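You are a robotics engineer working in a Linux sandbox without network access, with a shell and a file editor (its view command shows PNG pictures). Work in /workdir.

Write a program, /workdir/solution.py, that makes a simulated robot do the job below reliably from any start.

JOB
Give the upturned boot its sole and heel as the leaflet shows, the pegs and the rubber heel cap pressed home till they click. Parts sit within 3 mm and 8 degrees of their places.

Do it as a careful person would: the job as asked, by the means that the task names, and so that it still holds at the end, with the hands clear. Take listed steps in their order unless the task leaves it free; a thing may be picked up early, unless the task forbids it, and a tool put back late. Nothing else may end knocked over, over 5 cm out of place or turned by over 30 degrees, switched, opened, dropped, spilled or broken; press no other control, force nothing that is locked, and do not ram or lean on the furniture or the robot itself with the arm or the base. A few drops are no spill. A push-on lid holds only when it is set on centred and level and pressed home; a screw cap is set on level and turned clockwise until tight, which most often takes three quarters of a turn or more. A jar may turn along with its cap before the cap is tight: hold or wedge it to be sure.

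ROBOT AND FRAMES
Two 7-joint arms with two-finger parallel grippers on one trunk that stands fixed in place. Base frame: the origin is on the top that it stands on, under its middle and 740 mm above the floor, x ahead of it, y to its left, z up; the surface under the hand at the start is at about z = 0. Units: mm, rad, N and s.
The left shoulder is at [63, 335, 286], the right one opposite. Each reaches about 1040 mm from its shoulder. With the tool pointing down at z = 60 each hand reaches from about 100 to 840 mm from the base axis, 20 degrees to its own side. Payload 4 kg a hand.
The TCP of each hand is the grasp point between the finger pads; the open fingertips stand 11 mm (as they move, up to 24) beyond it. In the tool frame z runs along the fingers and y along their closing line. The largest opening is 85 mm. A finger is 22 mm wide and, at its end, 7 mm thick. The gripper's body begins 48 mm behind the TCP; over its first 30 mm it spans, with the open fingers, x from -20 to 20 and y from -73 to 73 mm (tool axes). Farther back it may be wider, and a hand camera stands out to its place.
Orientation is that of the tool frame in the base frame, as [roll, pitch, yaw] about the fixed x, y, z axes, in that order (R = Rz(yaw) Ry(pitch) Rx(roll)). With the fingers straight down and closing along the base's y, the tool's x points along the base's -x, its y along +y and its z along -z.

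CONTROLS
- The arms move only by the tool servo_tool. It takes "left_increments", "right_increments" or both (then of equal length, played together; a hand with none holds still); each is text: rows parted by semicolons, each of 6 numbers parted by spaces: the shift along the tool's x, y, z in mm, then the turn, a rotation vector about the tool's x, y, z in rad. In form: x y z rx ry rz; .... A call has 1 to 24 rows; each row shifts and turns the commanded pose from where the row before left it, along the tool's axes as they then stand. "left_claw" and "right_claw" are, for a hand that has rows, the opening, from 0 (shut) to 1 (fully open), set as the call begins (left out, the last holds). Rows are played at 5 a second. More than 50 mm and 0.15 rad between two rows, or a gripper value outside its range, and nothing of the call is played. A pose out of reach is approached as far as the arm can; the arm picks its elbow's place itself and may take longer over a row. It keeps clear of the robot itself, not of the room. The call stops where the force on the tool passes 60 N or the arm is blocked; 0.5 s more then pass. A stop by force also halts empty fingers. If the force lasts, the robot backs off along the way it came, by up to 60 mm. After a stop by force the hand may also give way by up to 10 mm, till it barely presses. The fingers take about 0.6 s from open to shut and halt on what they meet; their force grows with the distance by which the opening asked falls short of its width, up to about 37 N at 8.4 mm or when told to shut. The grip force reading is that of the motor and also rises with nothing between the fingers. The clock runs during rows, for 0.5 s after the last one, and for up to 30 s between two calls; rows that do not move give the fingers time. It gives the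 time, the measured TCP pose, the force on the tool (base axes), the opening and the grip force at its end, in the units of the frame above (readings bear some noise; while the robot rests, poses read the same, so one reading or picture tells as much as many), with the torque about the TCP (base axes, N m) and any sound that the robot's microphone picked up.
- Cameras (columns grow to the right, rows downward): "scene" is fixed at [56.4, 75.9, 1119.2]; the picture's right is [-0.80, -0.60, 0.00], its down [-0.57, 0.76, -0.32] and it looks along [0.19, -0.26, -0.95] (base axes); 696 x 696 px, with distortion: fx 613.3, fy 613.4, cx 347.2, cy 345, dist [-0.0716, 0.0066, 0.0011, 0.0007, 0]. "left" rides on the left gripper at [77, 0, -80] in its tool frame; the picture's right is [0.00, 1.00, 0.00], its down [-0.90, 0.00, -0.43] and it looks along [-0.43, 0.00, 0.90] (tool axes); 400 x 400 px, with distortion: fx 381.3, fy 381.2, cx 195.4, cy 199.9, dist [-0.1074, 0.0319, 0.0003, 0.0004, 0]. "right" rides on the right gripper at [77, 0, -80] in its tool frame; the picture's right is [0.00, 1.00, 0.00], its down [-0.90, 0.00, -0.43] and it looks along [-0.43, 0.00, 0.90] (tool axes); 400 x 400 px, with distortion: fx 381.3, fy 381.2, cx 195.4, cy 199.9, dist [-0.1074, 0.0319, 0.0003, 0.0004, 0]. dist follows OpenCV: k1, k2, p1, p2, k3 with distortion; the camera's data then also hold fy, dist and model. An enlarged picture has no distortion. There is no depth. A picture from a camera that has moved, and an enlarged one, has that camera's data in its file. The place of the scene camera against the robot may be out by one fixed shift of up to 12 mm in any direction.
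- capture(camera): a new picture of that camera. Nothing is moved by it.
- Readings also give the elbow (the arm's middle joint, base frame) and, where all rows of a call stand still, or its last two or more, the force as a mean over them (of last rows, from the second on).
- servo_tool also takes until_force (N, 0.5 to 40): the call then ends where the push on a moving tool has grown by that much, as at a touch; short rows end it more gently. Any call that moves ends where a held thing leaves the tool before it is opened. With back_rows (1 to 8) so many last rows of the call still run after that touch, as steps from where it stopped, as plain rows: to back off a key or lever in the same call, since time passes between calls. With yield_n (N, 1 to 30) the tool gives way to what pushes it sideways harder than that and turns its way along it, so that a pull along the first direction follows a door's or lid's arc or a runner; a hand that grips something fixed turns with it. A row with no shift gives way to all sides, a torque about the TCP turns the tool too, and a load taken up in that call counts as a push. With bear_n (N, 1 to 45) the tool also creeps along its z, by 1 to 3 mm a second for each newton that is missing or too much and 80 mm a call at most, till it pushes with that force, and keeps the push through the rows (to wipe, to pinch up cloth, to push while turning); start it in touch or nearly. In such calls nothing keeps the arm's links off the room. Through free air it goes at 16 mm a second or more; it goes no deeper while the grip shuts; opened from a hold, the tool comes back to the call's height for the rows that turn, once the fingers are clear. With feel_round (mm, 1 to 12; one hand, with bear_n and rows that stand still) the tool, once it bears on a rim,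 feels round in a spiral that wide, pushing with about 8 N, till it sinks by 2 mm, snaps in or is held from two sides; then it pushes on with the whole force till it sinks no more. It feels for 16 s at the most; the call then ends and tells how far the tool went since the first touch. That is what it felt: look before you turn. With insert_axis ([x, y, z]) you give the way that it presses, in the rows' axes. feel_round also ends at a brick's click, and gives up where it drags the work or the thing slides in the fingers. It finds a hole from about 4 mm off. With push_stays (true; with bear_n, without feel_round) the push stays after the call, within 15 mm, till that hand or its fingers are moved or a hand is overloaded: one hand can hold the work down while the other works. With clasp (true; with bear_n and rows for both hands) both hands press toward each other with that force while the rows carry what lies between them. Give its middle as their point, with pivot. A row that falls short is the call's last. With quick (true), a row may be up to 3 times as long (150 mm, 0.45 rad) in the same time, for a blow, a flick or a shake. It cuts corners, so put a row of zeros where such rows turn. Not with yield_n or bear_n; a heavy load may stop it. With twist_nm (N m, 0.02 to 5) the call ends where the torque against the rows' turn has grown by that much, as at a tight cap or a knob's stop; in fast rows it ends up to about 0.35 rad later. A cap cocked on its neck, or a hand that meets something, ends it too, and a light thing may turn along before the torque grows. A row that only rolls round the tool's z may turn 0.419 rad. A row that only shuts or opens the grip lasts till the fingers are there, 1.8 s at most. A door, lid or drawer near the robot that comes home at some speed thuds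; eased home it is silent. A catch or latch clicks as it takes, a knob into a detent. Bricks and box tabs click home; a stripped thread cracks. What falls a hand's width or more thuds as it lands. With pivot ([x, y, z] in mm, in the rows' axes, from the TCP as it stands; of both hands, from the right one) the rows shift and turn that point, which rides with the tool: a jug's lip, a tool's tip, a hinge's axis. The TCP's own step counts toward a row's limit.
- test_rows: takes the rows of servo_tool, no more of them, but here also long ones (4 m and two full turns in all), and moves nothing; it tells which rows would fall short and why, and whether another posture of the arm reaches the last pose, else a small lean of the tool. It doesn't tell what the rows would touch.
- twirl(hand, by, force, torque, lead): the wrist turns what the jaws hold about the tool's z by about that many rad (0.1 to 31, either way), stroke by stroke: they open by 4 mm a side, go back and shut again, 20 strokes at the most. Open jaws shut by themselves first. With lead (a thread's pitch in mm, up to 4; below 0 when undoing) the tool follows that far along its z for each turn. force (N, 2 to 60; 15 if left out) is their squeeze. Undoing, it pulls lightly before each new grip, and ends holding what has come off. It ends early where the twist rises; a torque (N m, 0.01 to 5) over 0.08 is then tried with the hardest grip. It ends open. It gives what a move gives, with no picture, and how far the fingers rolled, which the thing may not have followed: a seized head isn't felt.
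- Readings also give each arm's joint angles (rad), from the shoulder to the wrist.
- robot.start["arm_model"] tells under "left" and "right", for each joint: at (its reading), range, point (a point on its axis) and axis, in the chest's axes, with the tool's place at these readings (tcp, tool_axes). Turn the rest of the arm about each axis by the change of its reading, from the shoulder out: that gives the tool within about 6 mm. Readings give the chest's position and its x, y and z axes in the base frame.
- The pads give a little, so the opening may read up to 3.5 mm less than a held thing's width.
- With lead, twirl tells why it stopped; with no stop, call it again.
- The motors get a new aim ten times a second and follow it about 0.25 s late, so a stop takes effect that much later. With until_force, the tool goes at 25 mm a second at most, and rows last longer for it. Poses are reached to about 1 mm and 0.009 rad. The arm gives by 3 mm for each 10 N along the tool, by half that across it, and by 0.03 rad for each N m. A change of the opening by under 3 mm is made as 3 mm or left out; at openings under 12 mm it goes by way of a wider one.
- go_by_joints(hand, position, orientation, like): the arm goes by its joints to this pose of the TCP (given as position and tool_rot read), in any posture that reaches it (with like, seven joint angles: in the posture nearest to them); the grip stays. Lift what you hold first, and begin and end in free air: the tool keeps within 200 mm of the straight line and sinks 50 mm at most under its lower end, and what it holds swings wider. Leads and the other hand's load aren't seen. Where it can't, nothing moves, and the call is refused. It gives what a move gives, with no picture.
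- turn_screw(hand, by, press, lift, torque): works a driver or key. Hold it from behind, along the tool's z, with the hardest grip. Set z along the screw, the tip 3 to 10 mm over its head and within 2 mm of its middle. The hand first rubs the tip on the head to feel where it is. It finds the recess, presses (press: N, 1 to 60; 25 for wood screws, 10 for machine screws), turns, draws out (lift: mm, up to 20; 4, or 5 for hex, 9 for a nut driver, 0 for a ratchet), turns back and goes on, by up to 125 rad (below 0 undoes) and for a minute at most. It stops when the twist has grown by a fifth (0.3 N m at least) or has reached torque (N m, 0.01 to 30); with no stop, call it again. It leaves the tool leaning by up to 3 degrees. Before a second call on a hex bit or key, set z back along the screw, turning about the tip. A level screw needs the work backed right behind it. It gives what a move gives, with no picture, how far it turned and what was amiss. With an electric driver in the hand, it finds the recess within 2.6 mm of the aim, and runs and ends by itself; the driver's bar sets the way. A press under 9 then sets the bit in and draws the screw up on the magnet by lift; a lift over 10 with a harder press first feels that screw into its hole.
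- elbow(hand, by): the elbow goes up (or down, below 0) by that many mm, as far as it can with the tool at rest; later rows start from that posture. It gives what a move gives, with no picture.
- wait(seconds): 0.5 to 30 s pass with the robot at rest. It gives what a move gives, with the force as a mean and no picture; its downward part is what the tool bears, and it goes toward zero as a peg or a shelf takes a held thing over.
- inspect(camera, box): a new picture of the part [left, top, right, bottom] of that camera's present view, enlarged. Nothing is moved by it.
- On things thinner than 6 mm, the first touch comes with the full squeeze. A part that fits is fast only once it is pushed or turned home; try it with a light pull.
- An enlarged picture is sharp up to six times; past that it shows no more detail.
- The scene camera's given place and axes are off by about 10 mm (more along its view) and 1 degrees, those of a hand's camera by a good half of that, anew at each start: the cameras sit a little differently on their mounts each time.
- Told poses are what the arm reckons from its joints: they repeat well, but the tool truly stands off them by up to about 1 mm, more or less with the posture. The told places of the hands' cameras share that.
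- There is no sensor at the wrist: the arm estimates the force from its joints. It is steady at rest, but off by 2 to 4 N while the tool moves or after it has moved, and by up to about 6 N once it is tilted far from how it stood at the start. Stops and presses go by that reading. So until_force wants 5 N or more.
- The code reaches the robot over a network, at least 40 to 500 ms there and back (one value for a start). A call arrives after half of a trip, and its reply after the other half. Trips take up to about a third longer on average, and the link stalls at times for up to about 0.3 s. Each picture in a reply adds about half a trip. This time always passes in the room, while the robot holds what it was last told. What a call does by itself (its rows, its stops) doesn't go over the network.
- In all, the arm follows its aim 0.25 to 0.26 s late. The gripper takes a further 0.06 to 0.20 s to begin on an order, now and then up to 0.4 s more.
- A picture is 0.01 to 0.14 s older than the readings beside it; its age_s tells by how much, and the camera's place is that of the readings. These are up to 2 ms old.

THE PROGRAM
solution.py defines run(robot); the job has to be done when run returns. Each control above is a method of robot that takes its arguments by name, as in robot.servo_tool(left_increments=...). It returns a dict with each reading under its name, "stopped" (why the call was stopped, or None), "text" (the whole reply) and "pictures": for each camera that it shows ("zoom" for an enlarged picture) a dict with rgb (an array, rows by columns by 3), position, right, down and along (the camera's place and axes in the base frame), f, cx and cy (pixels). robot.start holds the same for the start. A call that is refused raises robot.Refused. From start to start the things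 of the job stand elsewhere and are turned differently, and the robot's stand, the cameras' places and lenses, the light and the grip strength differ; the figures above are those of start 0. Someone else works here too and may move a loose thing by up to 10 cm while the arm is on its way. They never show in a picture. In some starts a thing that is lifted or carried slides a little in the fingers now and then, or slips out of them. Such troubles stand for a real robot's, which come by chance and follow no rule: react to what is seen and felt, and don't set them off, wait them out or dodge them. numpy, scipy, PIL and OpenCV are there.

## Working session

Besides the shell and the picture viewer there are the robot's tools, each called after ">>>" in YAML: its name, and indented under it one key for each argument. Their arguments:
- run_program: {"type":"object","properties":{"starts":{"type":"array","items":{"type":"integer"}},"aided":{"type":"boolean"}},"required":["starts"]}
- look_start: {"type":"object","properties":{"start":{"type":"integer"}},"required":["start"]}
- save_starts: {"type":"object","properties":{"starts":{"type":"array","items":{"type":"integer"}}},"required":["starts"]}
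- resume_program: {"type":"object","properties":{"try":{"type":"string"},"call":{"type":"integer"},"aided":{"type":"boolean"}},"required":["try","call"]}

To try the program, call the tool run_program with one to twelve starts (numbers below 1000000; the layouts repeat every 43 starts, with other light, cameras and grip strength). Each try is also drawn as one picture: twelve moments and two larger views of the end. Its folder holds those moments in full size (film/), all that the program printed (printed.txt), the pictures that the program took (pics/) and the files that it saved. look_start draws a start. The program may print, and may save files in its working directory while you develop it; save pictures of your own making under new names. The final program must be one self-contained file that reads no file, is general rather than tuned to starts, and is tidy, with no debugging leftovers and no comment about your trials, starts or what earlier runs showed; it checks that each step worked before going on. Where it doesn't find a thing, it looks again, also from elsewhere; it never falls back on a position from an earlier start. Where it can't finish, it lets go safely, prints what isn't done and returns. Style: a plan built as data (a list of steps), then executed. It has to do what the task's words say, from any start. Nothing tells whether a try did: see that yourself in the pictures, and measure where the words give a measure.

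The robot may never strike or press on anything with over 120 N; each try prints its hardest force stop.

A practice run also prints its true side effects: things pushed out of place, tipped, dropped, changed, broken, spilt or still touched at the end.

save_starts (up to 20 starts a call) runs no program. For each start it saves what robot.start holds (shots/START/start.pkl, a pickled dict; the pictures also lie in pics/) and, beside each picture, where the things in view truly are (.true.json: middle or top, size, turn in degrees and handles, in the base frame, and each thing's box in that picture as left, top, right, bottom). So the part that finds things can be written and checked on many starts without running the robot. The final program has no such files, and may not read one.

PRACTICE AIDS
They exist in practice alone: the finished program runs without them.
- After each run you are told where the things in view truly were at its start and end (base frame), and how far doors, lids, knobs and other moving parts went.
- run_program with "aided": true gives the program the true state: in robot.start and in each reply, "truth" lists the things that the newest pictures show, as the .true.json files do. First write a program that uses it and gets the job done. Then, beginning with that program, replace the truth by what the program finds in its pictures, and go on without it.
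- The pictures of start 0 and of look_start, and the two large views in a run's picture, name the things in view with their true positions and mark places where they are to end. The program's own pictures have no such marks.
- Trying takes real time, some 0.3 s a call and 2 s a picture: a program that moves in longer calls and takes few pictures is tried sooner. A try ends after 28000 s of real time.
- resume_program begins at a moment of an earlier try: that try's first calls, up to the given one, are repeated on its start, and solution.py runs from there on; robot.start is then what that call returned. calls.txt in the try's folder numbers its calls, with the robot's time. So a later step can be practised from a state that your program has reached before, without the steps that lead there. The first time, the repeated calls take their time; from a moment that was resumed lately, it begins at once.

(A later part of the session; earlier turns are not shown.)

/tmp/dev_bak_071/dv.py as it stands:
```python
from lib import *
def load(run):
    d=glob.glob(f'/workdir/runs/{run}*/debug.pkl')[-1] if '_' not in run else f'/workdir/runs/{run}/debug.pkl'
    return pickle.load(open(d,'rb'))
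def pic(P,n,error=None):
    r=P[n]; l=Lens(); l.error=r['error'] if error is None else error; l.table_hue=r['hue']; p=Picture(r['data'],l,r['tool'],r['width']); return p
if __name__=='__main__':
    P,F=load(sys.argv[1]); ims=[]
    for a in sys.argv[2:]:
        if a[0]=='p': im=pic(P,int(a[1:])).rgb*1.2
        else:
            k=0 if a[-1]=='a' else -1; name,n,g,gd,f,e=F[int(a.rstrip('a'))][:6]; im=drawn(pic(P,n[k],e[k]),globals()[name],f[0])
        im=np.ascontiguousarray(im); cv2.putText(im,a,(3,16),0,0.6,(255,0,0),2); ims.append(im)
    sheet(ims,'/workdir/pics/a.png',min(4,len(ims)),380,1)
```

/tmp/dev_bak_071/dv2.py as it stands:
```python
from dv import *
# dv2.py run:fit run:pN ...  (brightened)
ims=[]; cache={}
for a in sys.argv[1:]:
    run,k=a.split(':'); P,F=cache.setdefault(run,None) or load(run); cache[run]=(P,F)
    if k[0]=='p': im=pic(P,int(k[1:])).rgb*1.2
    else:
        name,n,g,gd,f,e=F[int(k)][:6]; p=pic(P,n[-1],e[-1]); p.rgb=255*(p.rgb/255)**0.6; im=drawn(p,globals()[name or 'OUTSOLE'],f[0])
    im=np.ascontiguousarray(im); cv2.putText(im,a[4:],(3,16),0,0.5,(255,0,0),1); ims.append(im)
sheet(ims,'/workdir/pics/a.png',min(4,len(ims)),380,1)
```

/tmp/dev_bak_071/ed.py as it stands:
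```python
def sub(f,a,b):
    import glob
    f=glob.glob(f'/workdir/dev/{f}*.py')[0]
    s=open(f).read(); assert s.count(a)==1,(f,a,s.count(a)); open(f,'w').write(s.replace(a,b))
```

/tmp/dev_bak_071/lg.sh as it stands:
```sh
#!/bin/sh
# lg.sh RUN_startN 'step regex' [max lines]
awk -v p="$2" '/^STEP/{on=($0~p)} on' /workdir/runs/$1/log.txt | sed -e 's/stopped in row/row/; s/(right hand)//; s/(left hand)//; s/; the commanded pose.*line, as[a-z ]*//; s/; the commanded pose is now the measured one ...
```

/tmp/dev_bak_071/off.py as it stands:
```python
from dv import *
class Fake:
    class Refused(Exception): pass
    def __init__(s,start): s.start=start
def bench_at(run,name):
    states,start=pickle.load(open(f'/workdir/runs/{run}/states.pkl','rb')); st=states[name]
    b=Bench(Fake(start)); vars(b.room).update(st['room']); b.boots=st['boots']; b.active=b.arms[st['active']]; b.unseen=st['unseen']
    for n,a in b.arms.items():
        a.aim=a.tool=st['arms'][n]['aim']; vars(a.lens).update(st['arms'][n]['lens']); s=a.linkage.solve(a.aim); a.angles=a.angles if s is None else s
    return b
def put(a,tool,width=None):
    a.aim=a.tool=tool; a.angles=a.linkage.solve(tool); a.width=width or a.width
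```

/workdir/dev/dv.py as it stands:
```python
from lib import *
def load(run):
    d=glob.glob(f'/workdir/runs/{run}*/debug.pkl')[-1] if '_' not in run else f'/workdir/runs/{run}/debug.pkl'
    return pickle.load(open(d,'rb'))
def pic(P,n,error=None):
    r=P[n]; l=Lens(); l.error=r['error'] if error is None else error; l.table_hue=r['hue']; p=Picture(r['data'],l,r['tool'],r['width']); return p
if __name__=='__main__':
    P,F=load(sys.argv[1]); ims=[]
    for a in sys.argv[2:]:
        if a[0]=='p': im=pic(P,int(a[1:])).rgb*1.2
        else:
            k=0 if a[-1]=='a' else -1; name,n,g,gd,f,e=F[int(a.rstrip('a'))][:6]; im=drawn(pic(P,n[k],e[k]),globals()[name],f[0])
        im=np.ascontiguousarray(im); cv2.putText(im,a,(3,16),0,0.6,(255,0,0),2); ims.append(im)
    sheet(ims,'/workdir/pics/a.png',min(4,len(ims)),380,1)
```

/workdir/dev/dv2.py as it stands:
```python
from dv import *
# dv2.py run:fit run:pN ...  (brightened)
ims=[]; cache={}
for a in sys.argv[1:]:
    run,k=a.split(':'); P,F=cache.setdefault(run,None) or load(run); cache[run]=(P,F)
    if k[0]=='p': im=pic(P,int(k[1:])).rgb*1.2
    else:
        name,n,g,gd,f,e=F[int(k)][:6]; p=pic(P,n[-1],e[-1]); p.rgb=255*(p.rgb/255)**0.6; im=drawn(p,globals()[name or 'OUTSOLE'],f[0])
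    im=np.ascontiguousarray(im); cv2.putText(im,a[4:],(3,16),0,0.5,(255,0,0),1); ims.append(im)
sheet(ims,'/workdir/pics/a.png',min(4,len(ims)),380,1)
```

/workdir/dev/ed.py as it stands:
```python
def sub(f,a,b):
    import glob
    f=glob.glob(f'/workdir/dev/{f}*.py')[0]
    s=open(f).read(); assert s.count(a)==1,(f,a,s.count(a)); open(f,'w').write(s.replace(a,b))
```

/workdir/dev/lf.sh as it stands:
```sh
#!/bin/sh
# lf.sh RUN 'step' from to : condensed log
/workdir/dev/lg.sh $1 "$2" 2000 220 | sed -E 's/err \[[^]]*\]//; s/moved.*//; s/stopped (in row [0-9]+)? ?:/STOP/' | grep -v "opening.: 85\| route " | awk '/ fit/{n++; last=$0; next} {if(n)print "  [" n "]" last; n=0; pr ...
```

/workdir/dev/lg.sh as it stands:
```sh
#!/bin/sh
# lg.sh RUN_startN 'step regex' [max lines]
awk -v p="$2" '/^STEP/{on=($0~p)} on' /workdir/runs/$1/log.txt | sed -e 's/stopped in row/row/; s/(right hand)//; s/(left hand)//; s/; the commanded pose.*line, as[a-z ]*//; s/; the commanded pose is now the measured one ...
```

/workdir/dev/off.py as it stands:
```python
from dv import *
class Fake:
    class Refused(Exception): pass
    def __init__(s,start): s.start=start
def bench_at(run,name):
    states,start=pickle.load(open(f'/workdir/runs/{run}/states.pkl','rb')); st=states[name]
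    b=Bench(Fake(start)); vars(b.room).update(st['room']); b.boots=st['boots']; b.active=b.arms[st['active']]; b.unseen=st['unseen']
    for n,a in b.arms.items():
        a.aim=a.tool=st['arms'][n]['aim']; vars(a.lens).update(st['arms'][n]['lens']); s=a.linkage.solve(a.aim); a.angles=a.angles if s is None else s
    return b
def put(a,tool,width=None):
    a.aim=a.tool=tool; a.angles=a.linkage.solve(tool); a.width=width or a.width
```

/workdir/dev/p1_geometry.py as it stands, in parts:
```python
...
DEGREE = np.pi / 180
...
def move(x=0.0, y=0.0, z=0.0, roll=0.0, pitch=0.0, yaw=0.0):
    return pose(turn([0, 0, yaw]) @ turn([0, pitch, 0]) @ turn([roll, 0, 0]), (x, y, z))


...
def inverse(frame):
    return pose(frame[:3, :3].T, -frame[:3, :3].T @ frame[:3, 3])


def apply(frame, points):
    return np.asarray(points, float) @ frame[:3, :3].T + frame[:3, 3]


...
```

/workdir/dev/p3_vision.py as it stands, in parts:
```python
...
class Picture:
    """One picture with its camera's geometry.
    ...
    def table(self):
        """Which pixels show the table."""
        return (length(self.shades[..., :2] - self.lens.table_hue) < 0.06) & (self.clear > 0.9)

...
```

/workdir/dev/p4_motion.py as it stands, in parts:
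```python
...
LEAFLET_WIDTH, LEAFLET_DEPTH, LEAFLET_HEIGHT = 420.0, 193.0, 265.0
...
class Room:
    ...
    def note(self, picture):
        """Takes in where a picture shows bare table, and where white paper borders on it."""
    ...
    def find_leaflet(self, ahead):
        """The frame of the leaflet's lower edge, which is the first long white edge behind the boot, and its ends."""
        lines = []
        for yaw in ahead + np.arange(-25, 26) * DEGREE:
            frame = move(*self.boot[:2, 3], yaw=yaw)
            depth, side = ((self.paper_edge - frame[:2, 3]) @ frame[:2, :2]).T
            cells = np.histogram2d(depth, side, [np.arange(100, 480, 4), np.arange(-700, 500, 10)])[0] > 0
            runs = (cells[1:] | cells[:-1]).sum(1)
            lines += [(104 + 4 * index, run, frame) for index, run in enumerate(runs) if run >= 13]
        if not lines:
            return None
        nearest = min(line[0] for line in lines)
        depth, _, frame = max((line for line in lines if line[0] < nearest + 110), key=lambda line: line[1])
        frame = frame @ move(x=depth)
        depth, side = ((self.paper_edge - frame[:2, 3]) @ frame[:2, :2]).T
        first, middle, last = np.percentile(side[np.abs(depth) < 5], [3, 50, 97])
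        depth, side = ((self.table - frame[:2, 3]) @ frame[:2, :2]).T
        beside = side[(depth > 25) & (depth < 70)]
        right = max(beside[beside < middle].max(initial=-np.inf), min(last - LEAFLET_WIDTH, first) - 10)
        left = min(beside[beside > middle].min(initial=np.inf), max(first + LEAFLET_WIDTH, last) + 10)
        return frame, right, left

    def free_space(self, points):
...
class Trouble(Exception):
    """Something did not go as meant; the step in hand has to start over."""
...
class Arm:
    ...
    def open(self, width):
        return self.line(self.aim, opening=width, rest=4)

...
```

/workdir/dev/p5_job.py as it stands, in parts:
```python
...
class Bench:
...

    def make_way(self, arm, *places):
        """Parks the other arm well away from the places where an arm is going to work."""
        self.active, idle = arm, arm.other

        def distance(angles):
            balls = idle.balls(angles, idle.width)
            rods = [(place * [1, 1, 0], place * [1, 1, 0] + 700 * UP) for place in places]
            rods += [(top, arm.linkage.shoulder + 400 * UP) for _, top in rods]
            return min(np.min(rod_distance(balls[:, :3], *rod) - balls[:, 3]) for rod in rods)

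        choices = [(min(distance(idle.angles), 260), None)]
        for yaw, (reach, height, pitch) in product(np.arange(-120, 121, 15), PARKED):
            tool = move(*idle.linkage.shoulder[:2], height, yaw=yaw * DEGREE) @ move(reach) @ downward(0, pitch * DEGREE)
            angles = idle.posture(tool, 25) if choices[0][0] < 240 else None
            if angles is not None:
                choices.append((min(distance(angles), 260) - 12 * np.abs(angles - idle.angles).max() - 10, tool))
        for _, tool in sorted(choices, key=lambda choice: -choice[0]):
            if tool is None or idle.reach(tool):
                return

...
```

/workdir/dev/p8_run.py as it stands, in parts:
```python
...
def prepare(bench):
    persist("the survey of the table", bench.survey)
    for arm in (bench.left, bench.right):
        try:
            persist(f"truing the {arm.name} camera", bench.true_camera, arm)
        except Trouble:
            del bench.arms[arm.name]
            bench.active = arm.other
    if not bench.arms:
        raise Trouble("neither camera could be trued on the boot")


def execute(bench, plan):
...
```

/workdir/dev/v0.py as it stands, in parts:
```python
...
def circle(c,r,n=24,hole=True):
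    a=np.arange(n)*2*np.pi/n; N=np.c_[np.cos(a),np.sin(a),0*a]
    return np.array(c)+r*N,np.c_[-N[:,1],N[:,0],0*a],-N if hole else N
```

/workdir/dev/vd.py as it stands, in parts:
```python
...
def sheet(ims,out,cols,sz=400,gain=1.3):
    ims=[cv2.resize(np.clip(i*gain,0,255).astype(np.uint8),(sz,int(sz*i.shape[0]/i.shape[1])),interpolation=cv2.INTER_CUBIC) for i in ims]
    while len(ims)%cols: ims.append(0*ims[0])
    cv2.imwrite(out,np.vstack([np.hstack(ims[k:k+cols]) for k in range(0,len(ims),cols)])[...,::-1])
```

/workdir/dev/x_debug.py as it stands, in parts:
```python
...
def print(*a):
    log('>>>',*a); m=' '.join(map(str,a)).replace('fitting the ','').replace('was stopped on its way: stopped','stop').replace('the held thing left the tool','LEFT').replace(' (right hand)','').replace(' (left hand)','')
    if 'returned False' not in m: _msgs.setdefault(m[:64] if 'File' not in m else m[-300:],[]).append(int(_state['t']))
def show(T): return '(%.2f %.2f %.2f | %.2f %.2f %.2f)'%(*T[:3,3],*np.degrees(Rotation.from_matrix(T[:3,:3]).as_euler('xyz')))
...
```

```bash
cd /workdir; dev/lf.sh 098_start175 'peg 2' 10 90 | grep -v " reach \|o85" | cut -c1-120
```

```text
 r line t291 #113 [ 154.4 -295.4 44.4] w5.5/29 F[ 3. 0. -0.] o0.0 
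 r line t292 #114 [ 154.4 -295.4 54.4] w5.5/29 F[ 0. 0. -3.] 
 r line t294 #115 [ 184.4 -295.4 67.4] w5.5/29 F[-1. 1. -1.] u15 
 r line t295 #116 [ 184.4 -295.4 89.4] w5.5/29 F[ 0. 2. -1.] 
 [1] fit49 PEG p[40] (180.92 -296.95 48.49 | -0.09 -0.51 62.28) sup 1.00 
 [1] fit50 PEG p[41] (279.20 53.98 163.22 | -0.16 0.11 74.94) sup 1.00 
 r line t302 #121 [282.3 56. 228.2] w5.5/30 F[ 1. 1. -2.] 
 r line t303 #122 [272.4 8.9 216.4] w5.5/30 F[ 1. 3. -1.] 
 r line t305 #123 [272.4 8.9 186.4] w5.5/29 F[0. 1. 1.] 
 r line t307 #124 [272.4 8.9 186.4] w24.8/0 F[0. 1. 1.] o25.0 
 r line t308 #125 [272.4 8.9 226.4] w24.8/0 F[ 1. 1. -3.] 
 r line t310 #126 [272.4 8.9 226.4] w0.0/25 F[ 1. 1. -3.] o0.0 
>>> peg 2: drop
>>> peg 2: press
 [14] fit64 PEG p[42, 43] (280.09 54.59 134.73 | 5.69 6.35 -89.80) sup 0.24 
 [3] fit67 PEG p[45] (263.29 -5.77 142.55 | 0.74 89.39 82.95) sup 1.00 
 [15] fit82 PEG p[45, 46] (266.15 -5.35 158.68 | -176.24 70.95 -83.04) sup 0.36 
 grip right (-21.64 0.00 5.31 | 0.00 -80.00 180.00) pitch 10 cost 0.0 side 1 cpu 0.5
 r line t339 #139 [265.1 4.3 212.6] w14.8/0 F[ 1. 3. -1.] o15.0 
 [1] fit83 PEG p[45, 46, 47] (263.41 -5.45 147.77 | 179.79 80.26 -97.82) sup 0.89 
 r line t341 #141 [264.6 3.3 192.2] w14.8/0 F[ 2. 2. -1.] u15 
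 r line t344 #142 [264.6 3.4 164.2] w14.8/0 F[1. 1. 2.] u8 row 11 : FORCE
>>> peg 2: the fingers met something on their way down
 r line t346 #143 [264.6 3.3 210.4] w14.8/0 F[ 1. 0. -3.] u15 
>>> peg 2: press
 [14] fit97 PEG p[48, 49] (279.36 54.37 134.97 | 3.74 3.30 -90.01) sup 0.25 
 [4] fit101 PEG p[51] (262.97 -5.59 143.19 | 1.31 89.70 83.31) sup 1.00 
 [15] fit116 PEG p[51, 52] (264.56 -4.14 150.42 | -174.48 87.45 -83.92) sup 0.40 
 grip right (-21.64 0.00 17.31 | 0.00 -80.00 180.00) pitch 10 cost 0.0 side 1 cpu 1.3
 r line t377 #155 [267.1 21.1 211.7] w14.8/0 F[ 2. 1. -2.] o15.0 
 [1] fit117 PEG p[51, 52, 53] (263.40 -5.15 148.18 | 179.88 79.94 -97.69) sup 0.93 
 r line t379 #157 [266.2 15.5 190.5] w14.8/0 F[ 0. -1. 1.] u15 
 r line t382 #158 [266.1 15.5 162.5] w14.8/0 F[-1. 1. 0.] u8 row 12 : FORCE
>>> peg 2: the fingers met something on their way down
 r line t384 #159 [266.2 15.5 208.2] w14.8/0 F[ 1. -1. -2.] u15 
>>> peg 2: press
 [14] fit131 PEG p[54, 55] (278.94 54.81 134.99 | -1.03 6.53 -90.17) sup 0.18 
 [4] fit135 PEG p[57] (263.10 -5.33 143.23 | 1.73 89.75 83.71) sup 1.00 
 [7] fit142 PEG p[57, 58] (263.24 -4.51 148.00 | -179.89 79.63 -97.46) sup 0.97 
 grip right (-22.38 0.00 5.40 | 180.00 -70.00 -0.00) pitch -20 cost 0.0 side 1 cpu 0.6
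 r line t414 #171 [267.5 27.3 209.5] w14.8/0 F[ 2. 0. -1.] o15.0 
 [1] fit143 PEG p[57, 58, 59] (263.46 -4.90 148.33 | -179.89 79.87 -97.46) sup 0.97 
 r line t416 #173 [266.3 16.2 191. ] w14.8/0 F[2. 2. 0.] u15 
 r line t419 #174 [264.7 4.3 165.4] w14.8/0 F[1. 2. 1.] u8 row 13 : FORCE
>>> peg 2: the fingers met something on their way down
 r line t421 #175 [265.3 9. 210.5] w14.8/0 F[ 2. -0. -2.] u15 
>>> peg 2: press
 [14] fit157 PEG p[60, 61] (278.82 53.75 135.07 | -0.45 -0.84 -90.11) sup 0.29 
 [4] fit161 PEG p[63] (263.04 -5.32 142.25 | 2.02 89.69 84.01) sup 0.99 
 [1] fit162 PEG p[63, 64] (263.66 -3.93 149.68 | 179.53 75.34 -97.63) sup 0.99 
 grip right (-22.38 0.00 29.10 | 0.00 -70.00 180.00) pitch 20 cost 0.0 side 1 cpu 0.9
 r line t451 #187 [267.5 25.4 208.8] w14.8/0 F[ 0. -1. -1.] o15.0 
 [1] fit163 PEG p[63, 64, 65] (263.26 -4.97 148.26 | 179.81 79.57 -97.75) sup 0.94 
 r line t453 #189 [267.1 23.5 188.7] w14.8/0 F[-1. 2. 0.] u15 
 r line t456 #190 [267.6 27.4 161. ] w15.2/0 F[ 0. -1. 1.] u8 row 12 : FORCE
>>> peg 2: the fingers met something on their way down
 r line t458 #191 [267.4 25.8 207.1] w14.8/0 F[ 0. -1. -2.] u15 
>>> peg 2: press
```

```bash
cd /workdir; grep -n "REFUSED\|>>>\|FORCE\|blocked" runs/098_start165/log.txt | sed -n '12,70p' | cut -c1-330
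```

```text
289:>>> peg 2: press
359:>>> refused
360:  REFUSED the left arm refused a move: it found no way there; nothing moved (-263.30 69.50 371.80 | 179.39 0.69 -136.71) [ 2.39  0.25 -0.09  1.36  0.01  1.54 -0.09] {'position': array([-151.43,   62.78,  350.  ]), 'orientation': array([ 3.14, -0.  , -2.88]), 'like': array([ 2.24,  0.07,  0.  ,  1.65, -0.  ,  1.42,  0.64])}
361:>>> refused
362:  REFUSED the left arm refused a move: it found no way there; nothing moved (-206.30 61.30 362.10 | 179.56 0.40 -150.69) [ 2.26  0.17 -0.1   1.5   0.01  1.49  0.27] {'position': array([-151.43,   62.78,  350.  ]), 'orientation': array([ 3.14, -0.  , -2.88]), 'like': array([ 2.24,  0.07,  0.  ,  1.65, -0.  ,  1.42,  0.64])}
366:>>> peg 3: the left hand did not get where it was sent
399:>>> refused
400:  REFUSED the left arm refused a move: it found no way there; nothing moved (-230.80 66.40 365.50 | 179.91 -2.01 173.61) [ 2.32  0.18 -0.07  1.48 -0.02  1.47  0.86] {'position': array([-158.95,   20.54,  350.  ]), 'orientation': array([ 3.14, -0.  ,  2.51]), 'like': array([ 2.18,  0.16,  0.  ,  1.54, -0.  ,  1.44,  1.59])}
401:>>> refused
402:  REFUSED the left arm refused a move: it found no way there; nothing moved (-230.80 66.40 365.50 | 179.91 -2.01 173.61) [ 2.32  0.18 -0.07  1.48 -0.02  1.47  0.86] {'position': array([-195.84,   41.51,  357.47]), 'orientation': array([-3.14, -0.02,  2.77]), 'like': array([ 2.25,  0.17, -0.04,  1.51, -0.01,  1.45,  1.23])}
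406:>>> peg 3: the left hand did not get where it was sent
430:>>> refused
431:  REFUSED the left arm refused a move: it found no way there; nothing moved (-81.80 344.10 290.40 | -179.68 -19.88 150.00) [ 2.71 -0.64  0.07  2.35 -0.26  1.25  1.07] {'position': array([-149.05,   10.7 ,  290.83]), 'orientation': array([ 3.14, -0.35, -2.09]), 'like': array([ 2.17, -0.03, -0.  ,  2.01,  0.03,  0.81, -0.09])}
432:>>> refused
433:  REFUSED the left arm refused a move: it found no way there; nothing moved (-153.00 130.00 301.50 | -179.22 -17.19 -148.51) [ 2.26 -0.23 -0.04  2.12 -0.1   0.96  0.33] {'position': array([-149.05,   10.7 ,  290.83]), 'orientation': array([ 3.14, -0.35, -2.09]), 'like': array([ 2.17, -0.03, -0.  ,  2.01,  0.03,  0.81, -0.09]
437:>>> peg 3: the left hand did not get where it was sent
439:>>> refused
440:  REFUSED the left arm refused a move: it found no way there; nothing moved (-150.30 42.20 293.70 | -179.51 -19.19 -127.60) [ 2.13 -0.09 -0.06  2.04 -0.01  0.85  0.04] {'position': array([-150.3,   42.2,  350. ]), 'orientation': array([-3.13, -0.34, -2.23]), 'like': array([ 2.2 , -0.13,  0.  ,  1.89, -0.  ,  1.04,  0.03])}
441:>>> refused
442:  REFUSED the left arm refused a move: it found no way there; nothing moved (-150.30 42.20 293.70 | -179.51 -19.19 -127.60) [ 2.13 -0.09 -0.06  2.04 -0.01  0.85  0.04] {'position': array([-150.3,   42.2,  350. ]), 'orientation': array([-3.13, -0.34, -2.23]), 'like': array([ 2.2 , -0.13,  0.  ,  1.89, -0.  ,  1.04,  0.03])}
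446:>>> peg 3: the left hand did not get where it was sent
489:>>> peg 3: it was not found
541:>>> peg 3: it was not found
599:>>> peg 3: it was not found
651:>>> peg 3: it was not found
676:>>> peg 3: the left arm was stopped on its way: stopped (left hand): the force on the tool passed its limit at 75 N (the readings are from after the stop); the commanded pose is now the measured one
682:>>> peg 3: the left arm was stopped on its way: stopped (left hand): the force on the tool passed its limit at 76 N (the readings are from after the stop); the commanded pose is now the measured one
687:>>> peg 3: the left arm was stopped on its way: stopped (left hand): the force on the tool passed its limit at 60 N (the readings are from after the stop); the commanded pose is now the measured one
689:>>> peg 3: the left arm was stopped on its way: stopped (left hand): the held thing left the tool; the commanded pose is now the measured one
690:>>> [Step(name='peg 3', shape=<<run_path>.Peg object at 0x7f3af6d6acf0>, seat=array([[ 1.,  0.,  0.,  0.],
```

```bash
cd /workdir; sed -n '655,690p' runs/098_start165/log.txt | cut -c1-200; cd dev; cat > /tmp/c3.py <<'E'
from off import *
import glob,os,json
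im=np.zeros((900,900,3),np.float32)
st,_=pickle.load(open('/workdir/runs/098_start165/states.pkl','rb'))
for k,s in st.items():
    r=s['room']; f,a,b=r['leaflet']; print(k,show(f),a,b)
for n in range(4):
    try: r=pickle.load(open(f'/workdir/runs/098_start165/noroute{n}.pkl','rb'))[0]; f,a,b=r['leaflet']; print(n,show(f),a,b,len(r['table']))
    except Exception as e: print(e)
def px(p): return (int(450-p[1]*0.55),int(600-p[0]*0.55))
for p in r['table']: cv2.circle(im,px(p),1,(0,160,0),-1)
for p in r['paper_edge']: cv2.circle(im,px(p),1,(255,255,255),-1)
f,a,b=r['leaflet']
cv2.polylines(im,[np.int32([px(p) for p in apply(f,[(0,a,0),(0,b,0),(193,b,0),(193,a,0)])])],1,(255,0,0),1)
cv2.polylines(im,[np.int32([px(p) for p in apply(move(643,58,0,yaw=-92*DEGREE),[(-210,-96,0),(210,-96,0),(210,96,0),(-210,96,0)])])],1,(0,200,255),1)
sheet([im],'/workdir/pics/a.png',1,800,1)
E
PYTHONPATH=.:$PYTHONPATH python3 /tmp/c3.py
```

```text
   fit210 PEG_BLOCK p[243] (208.45 -203.30 -0.34 | 0.10 -0.56 91.38) sup 0.99 moved [-0.18 -0.04 -0.12  0.1  -0.45  0.03]
  r reach t2172 #842 [ 376.7 -278.2  117.4] err [ 0.05 -0.07  0.4   0.21  0.17 -0.01] w85.2/0 F[ 3. -0. -2.]   
   fit211 PEG p[244] (381.55 -238.06 6.56 | -179.78 89.91 -6.60) sup 0.54 moved [-1.53 -0.71 -0.88  0.82  0.09  0.  ]
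   fit212 PEG p[244] (341.51 -271.61 5.15 | -0.01 89.75 83.35) sup 0.53 moved [-0.23  0.82  0.47  0.64 -0.25 -0.  ]
   fit213 PEG p[244] (377.93 -273.26 13.75 | -179.52 89.66 -96.69) sup 0.53 moved [-8.65  0.08 -1.13  1.17  0.34  0.  ]
   fit214 PEG p[244] (347.58 -263.40 2.71 | -0.32 0.03 60.00) sup 0.44 moved [ 2.71  0.78  0.71 -0.32  0.03 -0.  ]
  r reach t2182 #846 [180.1 103.  117.2] err [ 0.32  0.03  0.3   0.01  0.23 -0.09] w85.2/0 F[ 3. -0. -1.]   
  r reach t2186 #848 [188.8  24.3 117.1] err [-0.16  0.23 -0.6  -0.1  -0.    0.02] w85.2/0 F[ 1. -1. -3.]   
  r reach t2189 #850 [172.1 -59.4 117.3] err [ 0.45  0.71 -0.15 -0.06 -0.   -0.09] w85.2/0 F[ 2.  1. -3.]   
  r reach t2197 #853 [ 299.7 -162.4  117.6] err [-0.05 -0.12  0.31 -0.11 -0.    0.2 ] w85.2/0 F[ 2.  1. -3.]   
  r reach t2204 #857 [236.3 -38.5 120.8] err [ 0.08  0.27  0.16 -0.02 -0.11  0.09] w85.2/0 F[ 3.  0. -2.]   
  r reach t2214 #860 [ 215.9 -420.   310. ] err [ 0.03 -0.45  0.3  -0.09 -0.19  0.02] w85.2/0 F[ 4.  1. -3.]   
   route left 10 cpu 2.9
  l reach t2259 #870 [449.4 127.4 122.8] err [-0.13  0.16 -0.18 -0.12 -0.18  0.08] w84.8/0 F[2. 3. 1.]   
  l reach t2272 #874 [168.7 176.1 123. ] err [-0.26  0.32  0.7   0.1  -0.   -0.03] w84.8/0 F[ 1. -1.  0.]   
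  l reach t2279 #878 [315.  203.5 122.8] err [-0.28  0.26  0.25 -0.04 -0.   -0.13] w84.8/0 F[-1.  0. -0.]   
  l reach t2291 #880 [419.1  76.4 272.6] err [-0.12 -0.11  0.42 -0.21  0.11  0.11] w84.8/0 F[0. 1. 0.]   
  l reach t2295 #882 [241.2 335.2 291. ] err [-0.38  0.24  0.24  0.04  0.17 -0.16] w84.8/0 F[ 2.  0. -0.]   
  l reach t2299 #884 [521.7 318.1 291. ] err [ 0.03  0.41  0.3   0.06 -0.   -0.22] w84.8/0 F[2. 1. 0.]   
  l reach t2303 #886 [559.8 -42.4 290.7] err [-0.05 -0.09  0.23 -0.04 -0.29  0.02] w84.8/0 F[ 1.  1. -1.]   
  l reach t2310 #889 [663.   97.3 111.1] err [ 44.86  -8.21 -54.09   5.45   4.29   1.67] w82.0/0 F[-12.   1.   6.]  stopped (left hand): the force on the tool passed its limit at 75 N (the readings ar
>>> peg 3: the left arm was stopped on its way: stopped (left hand): the force on the tool passed its limit at 75 N (the readings are from after the stop); the commanded pose is now the measured one
  r reach t2314 #890 [ 260.  -676.4  400. ] err [-0.32 -0.56 -0.36  0.02 -0.03  0.1 ] w85.2/0 F[ 3.  3. -2.]   stops so far: 1, the hardest at 75 N
  l reach t2318 #891 [ 206.1 -194.   185. ] err [-0.27  0.04 -0.03  0.19  0.23 -0.12] w80.8/0 F[0. 1. 1.]   stops so far: 1, the hardest at 75 N
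   fit215 PEG_BLOCK p[257] (210.02 -203.51 -0.27 | 0.00 0.08 91.64) sup 0.99 moved [ 0.8   0.82 -0.27  0.    0.08  1.64]
   fit216 PEG_BLOCK p[258] (210.15 -203.46 -0.51 | 0.04 0.60 91.67) sup 0.99 moved [ 0.19 -0.14 -0.24  0.04  0.52  0.04]
  l reach t2325 #895 [664.6  99.2 111.1] err [ 47.57  -9.01 -54.29   7.05   4.08   2.19] w80.8/0 F[-5.  1.  4.]  stopped (left hand): the force on the tool passed its limit at 76 N (the readings are f
>>> peg 3: the left arm was stopped on its way: stopped (left hand): the force on the tool passed its limit at 76 N (the readings are from after the stop); the commanded pose is now the measured one
  l reach t2329 #896 [ 209.1 -195.1  184.8] err [-0.21 -0.08 -0.4   0.15 -0.12 -0.17] w80.8/0 F[ 0.  0. -0.]   stops so far: 2, the hardest at 76 N
   fit217 PEG_BLOCK p[259] (210.14 -203.59 -0.28 | 0.00 0.09 91.65) sup 0.98 moved [ 0.03  0.12 -0.28 -0.    0.09  1.65]
   fit218 PEG_BLOCK p[260] (210.15 -203.61 -0.52 | -0.01 0.64 91.67) sup 0.99 moved [ 0.13 -0.   -0.24 -0.01  0.55  0.02]
  l reach t2338 #900 [657.7  76.3 111.4] err [ 19.32   9.01 -30.72  -0.77   0.51  -0.14] w87.2/0 F[-2.  2.  5.]  stopped (left hand): the force on the tool passed its limit at 60 N (the readings are f
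>>> peg 3: the left arm was stopped on its way: stopped (left hand): the force on the tool passed its limit at 60 N (the readings are from after the stop); the commanded pose is now the measured one
  l reach t2340 #901 [ 204.9 -196.   185. ] err [ -59.9  -511.82    0.04   28.91   19.54  -51.36] w82.0/6 F[-4.  1.  9.]  stopped (left hand): the held thing left the tool; the commanded pose is now t
>>> peg 3: the left arm was stopped on its way: stopped (left hand): the held thing left the tool; the commanded pose is now the measured one
>>> [Step(name='peg 3', shape=<<run_path>.Peg object at 0x7f3af6d6acf0>, seat=array([[ 1.,  0.,  0.,  0.],
peg 1 (540.26 119.14 0.00 | 0.00 0.00 -1.25) -266.5220756443281 150.76143278468265
peg 2 (532.70 139.55 0.00 | 0.00 0.00 3.93) -290.8774028309706 2.7853792314066617
peg 3 (532.70 139.55 0.00 | 0.00 0.00 3.93) -290.8774028309706 2.7853792314066617
0 (532.70 139.55 0.00 | 0.00 0.00 3.93) -290.8774028309706 2.7853792314066617 111135
1 (532.70 139.55 0.00 | 0.00 0.00 3.93) -290.8774028309706 2.7853792314066617 111135
2 (532.70 139.55 0.00 | 0.00 0.00 3.93) -290.8774028309706 2.7853792314066617 111135
3 (527.66 150.33 0.00 | 0.00 0.00 6.93) -308.9761936969378 -44.186453695696294 381463
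```

View /workdir/pics/a.png

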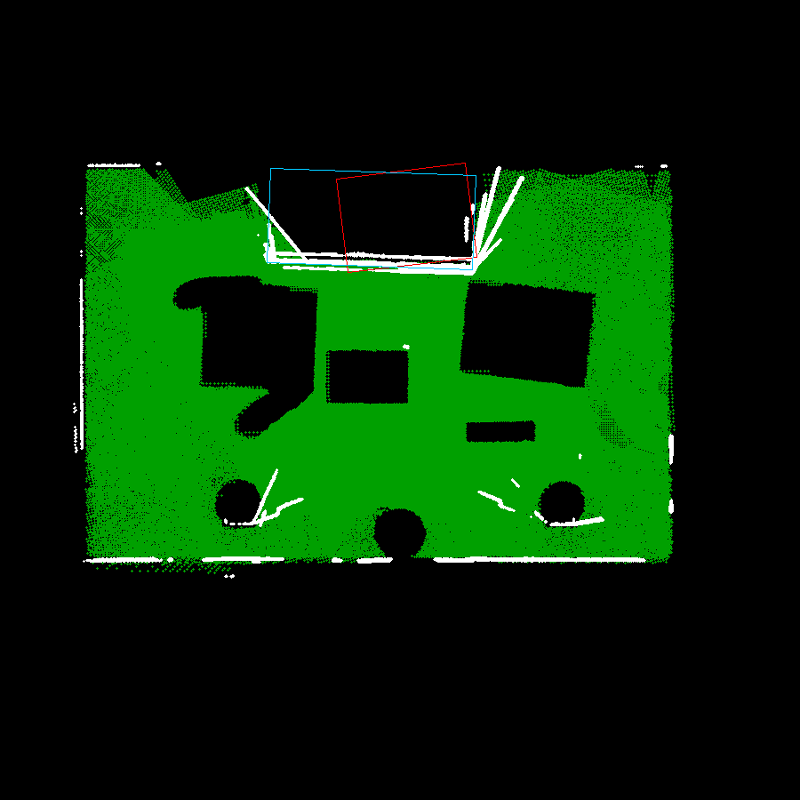

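```bash
cd /workdir/dev; cat > /tmp/c5.py <<'E'
from off import *
import glob,os,json
def true_leaf(s):
    for f in glob.glob(f'/workdir/shots/{s}/pics/*true*'):
        d=json.load(open(f))
        for t in (d if isinstance(d,list) else d.get('things',d)):
            if t['name']=='leaflet': return t
def err(leaf,t):
    f,a,b=leaf; T=move(*t['centre'][:2],yaw=t['yaw']*DEGREE)
    c=apply(inverse(f)@T,[(210,-96.5,0),(-210,-96.5,0)])
    return np.round([c[0,0],c[1,0],c[0,1]-a,b-c[1,1]])
if __name__=='__main__':
  for run in sorted(glob.glob('/workdir/runs/0[789]*')):
    try: st,_=pickle.load(open(run+'/states.pkl','rb'))
    except: continue
    if 'peg 1' not in st: continue
    t=true_leaf(int(run.split('start')[1])%43)
    if not t: continue
    es=np.array([err(s['room']['leaflet'],t) for s in st.values()])
    if (es[:,:2].min()<-12 or es[:,:2].max()>25 or es[:,2:].min()<-12): print(os.path.basename(run),es[0],'min',es.min(0),'max',es.max(0))
    else: print('.',end='')
E
PYTHONPATH=.:$PYTHONPATH python3 /tmp/c5.py
```

```text
070_start38 [  2. -15.   3.  23.] min [-16. -15.   3.   2.] max [ 2. 21.  6. 23.]
070_start39 [-16.   2.   3.  10.] min [-16. -14.  -1.  10.] max [ 7.  2.  3. 16.]
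070_start40 [ -6. -18.   4.  19.] min [-11. -18.   2.  13.] max [ -6. -12.   5.  19.]
.070_start7 [  5. -13.   3.  23.] min [  3. -14.  -2.  23.] max [  8. -11.   3.  41.]
071_start119 [ -2. -18.   5. -83.] min [ -2. -18.   5. -83.] max [ -1. -16.   5. -83.]
071_start126 [-10. -17.   3.   3.] min [-19. -17.   3.  -4.] max [-10.  -5.   7.   6.]
....075_start131 [-13. -10.   9.   6.] min [-13. -18.   1.   6.] max [  2. -10.  11.   7.]
075_start132 [-12. -16.   2.  12.] min [-12. -19.   0.  12.] max [-11. -16.   2.  13.]
075_start133 [-20.  -7.   6.  13.] min [-20. -13.   5.  13.] max [-14.  -7.   6.  16.]
075_start134 [-10.  -6.   4.   7.] min [-10. -15.   2.   7.] max [-7. -6.  4.  9.]
075_start135 [ -4. -19.   5.  20.] min [ -6. -20.   5.  14.] max [ -4. -19.   6.  23.]
075_start136 [-19.  14.  25. -15.] min [-19.  14.  25. -77.] max [-19.  31.  27. -15.]
.075_start138 [  0. -18.  -6.  18.] min [ -7. -18.  -6.  13.] max [  0. -11.  -5.  18.]
075_start139 [ -8. -21.   3.  27.] min [ -9. -21.   1.   3.] max [ -8. -18.   3.  27.]
.083_start141 [ -5. -24.   3.  27.] min [-10. -24.  -1.  23.] max [ -5. -16.   5.  27.]
083_start142 [  4. -13.  10.  20.] min [-13. -13.  10.  12.] max [ 4. -5. 16. 20.]
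083_start143 [-13.   2.  16.  -1.] min [-13.  -1.   2.  -1.] max [-8.  2. 16.  7.]
....083_start148 [ -4. -16.   8.   7.] min [ -9. -16.   8.   7.] max [-4. -9.  9. 15.]
.083_start150 [-17. -16.   6.   8.] min [-17. -17.   3.   7.] max [ -8. -16.   6.  18.]
083_start151 [-12.  -3.   4.  11.] min [-15.  -9.   1.  10.] max [-2.  0.  5. 13.]
........089_start155 [ -7. -14.   3.  15.] min [ -7. -14.   3.  15.] max [  1. -14.   3.  19.]
..089_start158 [ -1. -10.  -3.  16.] min [ -5. -13.  -3.  12.] max [ -1. -10.  -3.  16.]
...089_start162 [  8.  -8.  -6. -83.] min [  2.  -8.  -6. -84.] max [  8.  -3.  -6. -83.]
.089_start164 [  1. -14.  14.  15.] min [  1. -17.  -1.  15.] max [  3. -14.  14.  19.]
095_start155 [ -7. -14.   3.  14.] min [ -7. -14.   1.  12.] max [ -4. -12.   3.  14.]
095_start165 [ 0. 13. -0.  3.] min [ -13.   13.   -0. -161.] max [ 0. 30.  3.  3.]
095_start166 [ -4. -11.  -4.  20.] min [-19. -11.  -4.   8.] max [-4.  3. -1. 20.]
095_start167 [  2. -15.   3.  18.] min [ -6. -21.  -1.   5.] max [ 7. -2.  6. 32.]
095_start168 [ -1. -14.   1.  15.] min [ -1. -14.  -2.  15.] max [  2. -13.   2.  16.]
095_start169 [-9. -8.  6. 18.] min [ -9. -15.   1.  16.] max [-8. -8.  6. 20.]
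095_start170 [-10. -13.  -2.  10.] min [-13. -13.  -2.   9.] max [-10. -12.  -2.  10.]
095_start171 [ -7. -12.   2.  16.] min [ -7. -13.   1.  11.] max [ -6. -12.   2.  16.]
.095_start175 [ 7. -3. -2.  6.] min [ -8.  -3.  -2. -45.] max [ 7. 28.  4.  6.]
095_start178 [-16. -13.  -5.  11.] min [-16. -15.  -6.   9.] max [ -8. -13.  -5.  11.]
095_start179 [-13.   7.  10.   4.] min [-13. -13.   7.   4.] max [-9.  7. 10. 16.]
...096_start177 [-16.   8.   5.   4.] min [-16.   3.   4.   4.] max [-12.   8.   5.   5.]
096_start180 [-1. -4.  3. 15.] min [-15. -10.   2.  13.] max [-1. -1.  6. 15.]
096_start181 [-11. -15.   2.  11.] min [-12. -19.   1.  11.] max [-11. -15.   2.  13.]
096_start182 [-20.   1.   3.  14.] min [-20.   1.   1.  -4.] max [-3. 11.  4. 14.]
096_start183 [-18.  -9.  -0.   8.] min [-18. -10.  -1.   7.] max [-16.  -9.  -0.   8.]
...096_start205 [  3.  -7.   5. -84.] min [  3. -10.   5. -84.] max [  4.  -7.   5. -84.]
097_start205 [ -0. -14.   5.  18.] min [ -0. -14.   5.  18.] max [ -0. -14.   5.  18.]
098_start165 [ 5. 10. -1. -2.] min [ -13.   10.   -1. -127.] max [ 5. 30.  3. -2.]
098_start170 [-10. -13.  -2.   8.] min [-14. -13.  -2.   7.] max [-10. -11.  -1.   8.]
.098_start205 [ -1. -11.   6.  18.] min [ -1. -14.   5.  18.] max [  6. -11.   6.  22.]
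```

```bash
cd /workdir/dev; cat > /tmp/e1.py <<'E'
from ed import *
sub('p5','''    def make_way(self, arm, *places):''','''    def redraw(self):
        """Maps the room anew from the wide pictures, which tell places better once the cameras are trued."""
        self.room.table = self.room.paper_edge = np.empty((0, 2))
        for picture in self.overviews + [self.left.first_view, self.right.first_view]:
            self.room.note(picture)

    def make_way(self, arm, *places):''')
sub('p8','''        raise Trouble("neither camera could be trued on the boot")
''','''        raise Trouble("neither camera could be trued on the boot")
    bench.redraw()
''')
sub('p4','''        depth, side = ((self.paper_edge - frame[:2, 3]) @ frame[:2, :2]).T
        first, middle, last = np.percentile(side[np.abs(depth) < 5], [3, 50, 97])
''','''        depth, side = ((self.paper_edge - frame[:2, 3]) @ frame[:2, :2]).T
        start, middle, end = np.percentile(side[np.abs(depth) < 5], [3, 50, 97])
''')
sub('p4','''        right = max(beside[beside < middle].max(initial=-np.inf), min(last - LEAFLET_WIDTH, first) - 10)
        left = min(beside[beside > middle].min(initial=np.inf), max(first + LEAFLET_WIDTH, last) + 10)
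        return frame, right, left
''','''        right = max(beside[beside < middle].max(initial=-np.inf), min(end - LEAFLET_WIDTH, start) - 10)
        left = min(beside[beside > middle].min(initial=np.inf), max(start + LEAFLET_WIDTH, end) + 10)
        return frame, min(right, left - LEAFLET_WIDTH), max(left, right + LEAFLET_WIDTH)
''')
E
PYTHONPATH=.:$PYTHONPATH python3 /tmp/e1.py
cat > /tmp/c6.py <<'E'
from off import *
import glob,os,json
sys.path.insert(0,'/tmp')
from c5 import true_leaf,err
for run in sorted(glob.glob('/workdir/runs/09[56]*'))+glob.glob('/workdir/runs/075_start13[356]'):
    states,start=pickle.load(open(run+'/states.pkl','rb')); name=os.path.basename(run)
    t=true_leaf(int(run.split('start')[1])%43)
    b=bench_at(name,'peg 1'); b.room.stand=b.room.table[:4]
    def pics(st):
        out=[]
        for data,n,tool,width,clear in st['overviews']:
            p=Picture(data,b.arms[n].lens,tool,width); p.clear=np.float32(clear); out.append(p)
        return out
    b.overviews=pics(states['peg 1']); b.redraw(); es=[err(b.room.leaflet,t)]
    for p in pics(list(states.values())[-1])[len(b.overviews):]:
        b.room.note(p); es.append(err(b.room.leaflet,t))
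    es=np.array(es); print(name,es[0],es.min(0),es.max(0))
E
PYTHONPATH=.:$PYTHONPATH python3 /tmp/c6.py
```

```text
095_start155 [ -4. -12.   6.  11.] [ -4. -12.   2.  10.] [ -4. -12.   6.  11.]
095_start165 [ -4. -11.   5.  17.] [ -4. -11.   3.   6.] [ 0. -7.  5. 17.]
095_start166 [-0. -8.  7. 23.] [-0. -8.  2. 18.] [-0. -8.  7. 23.]
095_start167 [ 2. -5.  3. 14.] [ 2. -5.  1. 14.] [ 2. -5.  3. 14.]
095_start168 [ -3. -10.   3.  23.] [ -3. -13.   2.  23.] [  2. -10.   3.  27.]
095_start169 [ -4. -11.   2.  25.] [ -4. -11.   1.  16.] [ -4. -11.   2.  25.]
095_start170 [ -4. -10.   4.   6.] [ -4. -10.   1.   6.] [ -4. -10.   4.   6.]
095_start171 [-2. -9.  4. 15.] [ -2. -12.   0.  15.] [ 3. -9.  4. 16.]
095_start173 [-2. -4.  4. 16.] [-2. -4.  4. 14.] [-2. -4.  4. 16.]
095_start175 [ 1. -7.  5. 11.] [-8. -7.  5.  8.] [ 1. 28. 12. 11.]
095_start178 [ -4. -11.   2.  18.] [ -4. -11.   2.  14.] [ -4. -11.   2.  18.]
095_start179 [ 3. -1. 11. 17.] [-10.  -7.  11.  13.] [ 3. -1. 12. 19.]
096_start172 [-3. -3.  5.  5.] [-7. -3.  5.  5.] [-3.  0.  6.  5.]
096_start174 [ -3. -11.   6.   4.] [ -3. -11.   3.   4.] [ -3. -11.   6.   4.]
096_start176 [-1. -2.  9. 18.] [-1. -2.  9. 18.] [-1. -2.  9. 18.]
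096_start177 [-1. -1.  5.  9.] [-1. -1.  3.  9.] [-1. -1.  5.  9.]
096_start180 [-11.   3.   6.  11.] [-11.   3.   6.  11.] [-11.   3.   6.  11.]
096_start181 [-9. -8.  9. 11.] [-9. -8.  9.  9.] [-9. -8.  9. 12.]
096_start182 [-11.  -3.   7.   8.] [-11.  -3.   2.   8.] [-11.  -3.   7.   9.]
096_start183 [ 0. -8.  4. 26.] [ 0. -8.  4. 24.] [ 0. -8.  4. 27.]
096_start184 [-9. -8.  4.  9.] [-9. -8.  2.  9.] [-9. -8.  4. 10.]
096_start185 [-2. -9. 10. 16.] [-2. -9.  3. 16.] [-2. -9. 10. 21.]
096_start186 [-6. -6.  6. 10.] [-6. -6.  1.  7.] [-6. -6.  6. 10.]
096_start205 [ -3. -10.   7.  15.] [ -3. -10.   7.  15.] [ -3. -10.   7.  32.]
075_start133 [-10.  -3.  10.  13.] [-10.  -3.  10.  12.] [-10.  -3.  10.  13.]
075_start135 [ -6. -12.   5.  13.] [ -6. -12.   5.  13.] [ -6. -12.   5.  15.]
075_start136 [-2. -3. 13. 16.] [-2. -3. 13. 16.] [-2. -3. 13. 16.]
```

```bash
cd /workdir; dev/lf.sh 098_start205 'peg 1' 20 60 | grep -v " reach \|o85" | cut -c1-120;  dev/lf.sh 098_start165 'peg 1' 20 70 | grep -v " reach \|o85" | cut -c1-120; grep -n "bench.view\|self.view(" dev/p*.py
```

```text
 l line t165 #56 [ 81.1 88. 221.4] w24.9/0 F[ 0. 0. -1.] 
 l line t166 #57 [ 81.1 88. 221.4] w0.0/20 F[ 0. 0. -0.] o0.0 
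>>> peg 1: drop
>>> peg 1: press
 [14] fit30 PEG p[21, 22] (71.89 76.44 134.72 | -6.62 -5.60 -44.31) sup 0.10 
 [2] fit32 PEG p[23] (82.05 77.01 135.91 | 177.49 89.52 -57.63) sup 0.59 
 [2] fit34 PEG_BLOCK p[25] (169.44 -126.29 -0.40 | -0.06 -1.11 136.10) sup 0.98 
 grip right (0.00 0.06 40.14 | 180.00 10.00 -90.00) pitch -10 cost 0.0 side 1 cpu 1.4
 r line t227 #75 [ 176. -122. 88.] w14.4/0 F[ 0. 1. -1.] o15.0 
 [1] fit35 PEG p[26] (168.70 -126.09 3.71 | 0.05 -0.34 136.10) sup 1.00 
 r line t229 #77 [ 171.9 -123.4 67.5] w14.7/0 F[1. 0. 1.] u15 
 r line t231 #78 [ 168.9 -126.3 43.9] w14.7/0 F[1. 1. 2.] u8 
 r line t233 #79 [ 168.9 -126.3 43.9] w6.0/22 F[1. 1. 2.] o0.0 
 r line t235 #80 [ 168.9 -126.3 88.9] w6.0/22 F[-1. 1. -0.] 
 [1] fit36 PEG p[27] (168.96 -126.41 48.85 | 0.19 -0.26 136.05) sup 1.00 
 [1] fit37 PEG p[28] (71.79 77.66 163.28 | -0.17 0.00 105.45) sup 1.00 
 r line t243 #86 [ 71.7 77.6 185.5] w6.0/22 F[ 0. 1. -0.] u10 
 r line t246 #87 [ 71.7 77.6 175.5] w6.0/22 F[0. 1. 2.] u8 row 7 : FORCE
 depth 2.3
 r line t246 #88 [ 71.6 74.6 165.5] w6.0/22 F[ 0. 1. 15.] {'quick': 1.0} 
 r line t248 #89 [ 71.6 73.3 161.5] w6.0/22 F[-0. -1. 23.] {'quick': 1.0} 
 r line t250 #90 [ 71.7 77.6 173.3] w6.0/22 F[-0. -0. 3.] 
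 r line t252 #91 [ 71.7 77.6 173.3] w14.7/0 F[ 0. -0. 3.] o15.0 
 r line t253 #92 [ 71.7 77.6 218.3] w14.7/0 F[ 0. 1. -2.] 
>>> peg 1: press
 [14] fit51 PEG p[29, 30] (71.55 76.26 137.35 | -6.49 4.98 -45.03) sup 0.94 
 r line t264 #99 [ 71.8 77.3 207.9] w0.0/20 F[0. 0. 0.] o0.0 
 r line t265 #100 [ 76.8 78.5 202.9] w0.0/20 F[ 0. 1. -0.] 
 r line t267 #101 [ 76.8 78.5 195.9] w0.0/19 F[1. 1. 2.] 
 r line t268 #102 [ 71.8 77.3 196.4] w0.0/14 F[ 1. -0. 4.] 
 r line t270 #103 [ 71.8 77.3 192.9] w0.0/14 F[1. 0. 9.] u20 
 r line t172 #66 [319.9 103. 224. ] w0.0/24 F[ 4. 0. -5.] o0.0 
>>> peg 1: drop
>>> peg 1: press
 [14] fit38 PEG p[29, 30] (305.30 102.66 134.59 | 0.33 -2.11 -90.07) sup 0.00 
 [4] fit42 PEG p[32] (315.13 86.18 142.31 | -178.06 89.72 -95.87) sup 0.96 
 [4] fit46 PEG p[32, 33] (314.83 85.94 146.18 | 179.13 88.87 -98.55) sup 0.96 
 grip right (-21.64 0.00 5.31 | 0.00 -80.00 180.00) pitch 10 cost 0.0 side 1 cpu 3.0
 r line t199 #79 [314.7 84.7 212.2] w14.8/0 F[ 1. 0. -2.] o15.0 
 [1] fit47 PEG p[32, 33, 34] (314.67 85.75 145.20 | 1.64 89.41 83.76) sup 0.89 
 r line t201 #81 [314.8 86.4 190.5] w14.8/0 F[ 2. -0. -2.] u15 
 r line t204 #82 [315.4 90.8 162.9] w14.8/0 F[ 3. -2. -1.] u8 row 14 : FORCE
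 r line t205 #83 [315.2 89.8 165.9] w14.8/0 F[ 2. -3. 4.] 
 r line t207 #84 [315.2 89.8 165.9] w5.5/26 F[ 4. -1. 2.] o0.0 
 r line t209 #85 [315.2 89.8 210.9] w5.5/26 F[ 2. 0. -3.] 
 [1] fit48 PEG p[35] (314.07 85.69 186.93 | 50.39 89.80 133.01) sup 0.93 
 [1] fit49 PEG p[36] (305.42 102.90 196.84 | 179.29 0.15 149.83) sup 0.94 
 r line t219 #91 [325.8 90.7 177.7] w5.5/26 F[ 3. -2. -2.] u10 
 r line t221 #92 [325.8 90.7 167.7] w0.0/23 F[ 4. -1. -2.] u8 row 7 : the held thing left the tool heard: thud
>>> peg 1: it was not seen in the hand
>>> peg 1: press
 [14] fit63 PEG p[37, 38] (304.37 102.24 134.64 | -3.91 -5.57 -89.88) sup 0.16 
 [2] fit65 PEG_BLOCK p[42] (399.19 -148.91 -0.00 | 0.00 0.00 173.17) sup 0.52 
 [2] fit67 PEG_BLOCK p[44] (208.22 -205.18 -0.54 | -0.70 -0.47 90.63) sup 1.00 
 grip left (0.00 -0.00 38.60 | -180.00 0.00 -165.00) pitch 0 cost 0.0 side 1 cpu 1.2
 l line t286 #120 [ 207.2 -205.9 87.1] w14.8/0 F[0. 0. 1.] o15.0 
 [1] fit68 PEG p[45] (209.81 -204.51 3.57 | -0.25 -0.29 90.62) sup 1.00 
 l line t288 #122 [ 209.5 -204.8 66.2] w14.8/0 F[ 1. 0. -0.] u15 
 l line t290 #123 [ 209.6 -204.7 42.2] w14.8/0 F[ 0. -1. 1.] u8 
 l line t292 #124 [ 209.6 -204.7 42.2] w5.5/28 F[ 0. -1. 1.] o0.0 
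 l line t294 #125 [ 209.6 -204.7 87.2] w5.5/27 F[1. 1. 0.] 
 [1] fit69 PEG p[46] (210.29 -204.45 48.54 | -0.34 -0.68 90.62) sup 1.00 
 [1] fit70 PEG p[47] (305.61 103.38 162.54 | 0.10 0.12 120.07) sup 0.83 
 l line t301 #130 [305.5 104.1 184.5] w5.5/27 F[-1. -0. 0.] u10 
 l line t303 #131 [305.5 104.1 174.5] w5.5/27 F[-0. -0. 2.] u8 row 7 : FORCE
dev/p5_job.py:59:            arm = self.view(places[length(places - nearest) < 170].mean(0), 380) or self.view(nearest, 300)
dev/p6_parts.py:135:            arm = bench.view(point, 190 + 0.55 * shape.size)
```

```bash
cd /workdir/dev; python3 dv2.py 098_start205:31 098_start205:32 098_start205:p22 098_start205:p29; grep "fit3[12] " ../runs/098_start205/log.txt | cut -c1-150
```

```text
   fit31 PEG p[23] (170.41 107.63 147.11 | 0.49 89.32 53.31) sup 0.47 moved [ 0.67 -0.39 -2.33  1.17 -0.68 -0.  ]
   fit32 PEG p[23] (82.05 77.01 135.91 | 177.49 89.52 -57.63) sup 0.59 moved [12.23  0.73  3.74 -4.88  0.48  0.  ]
```

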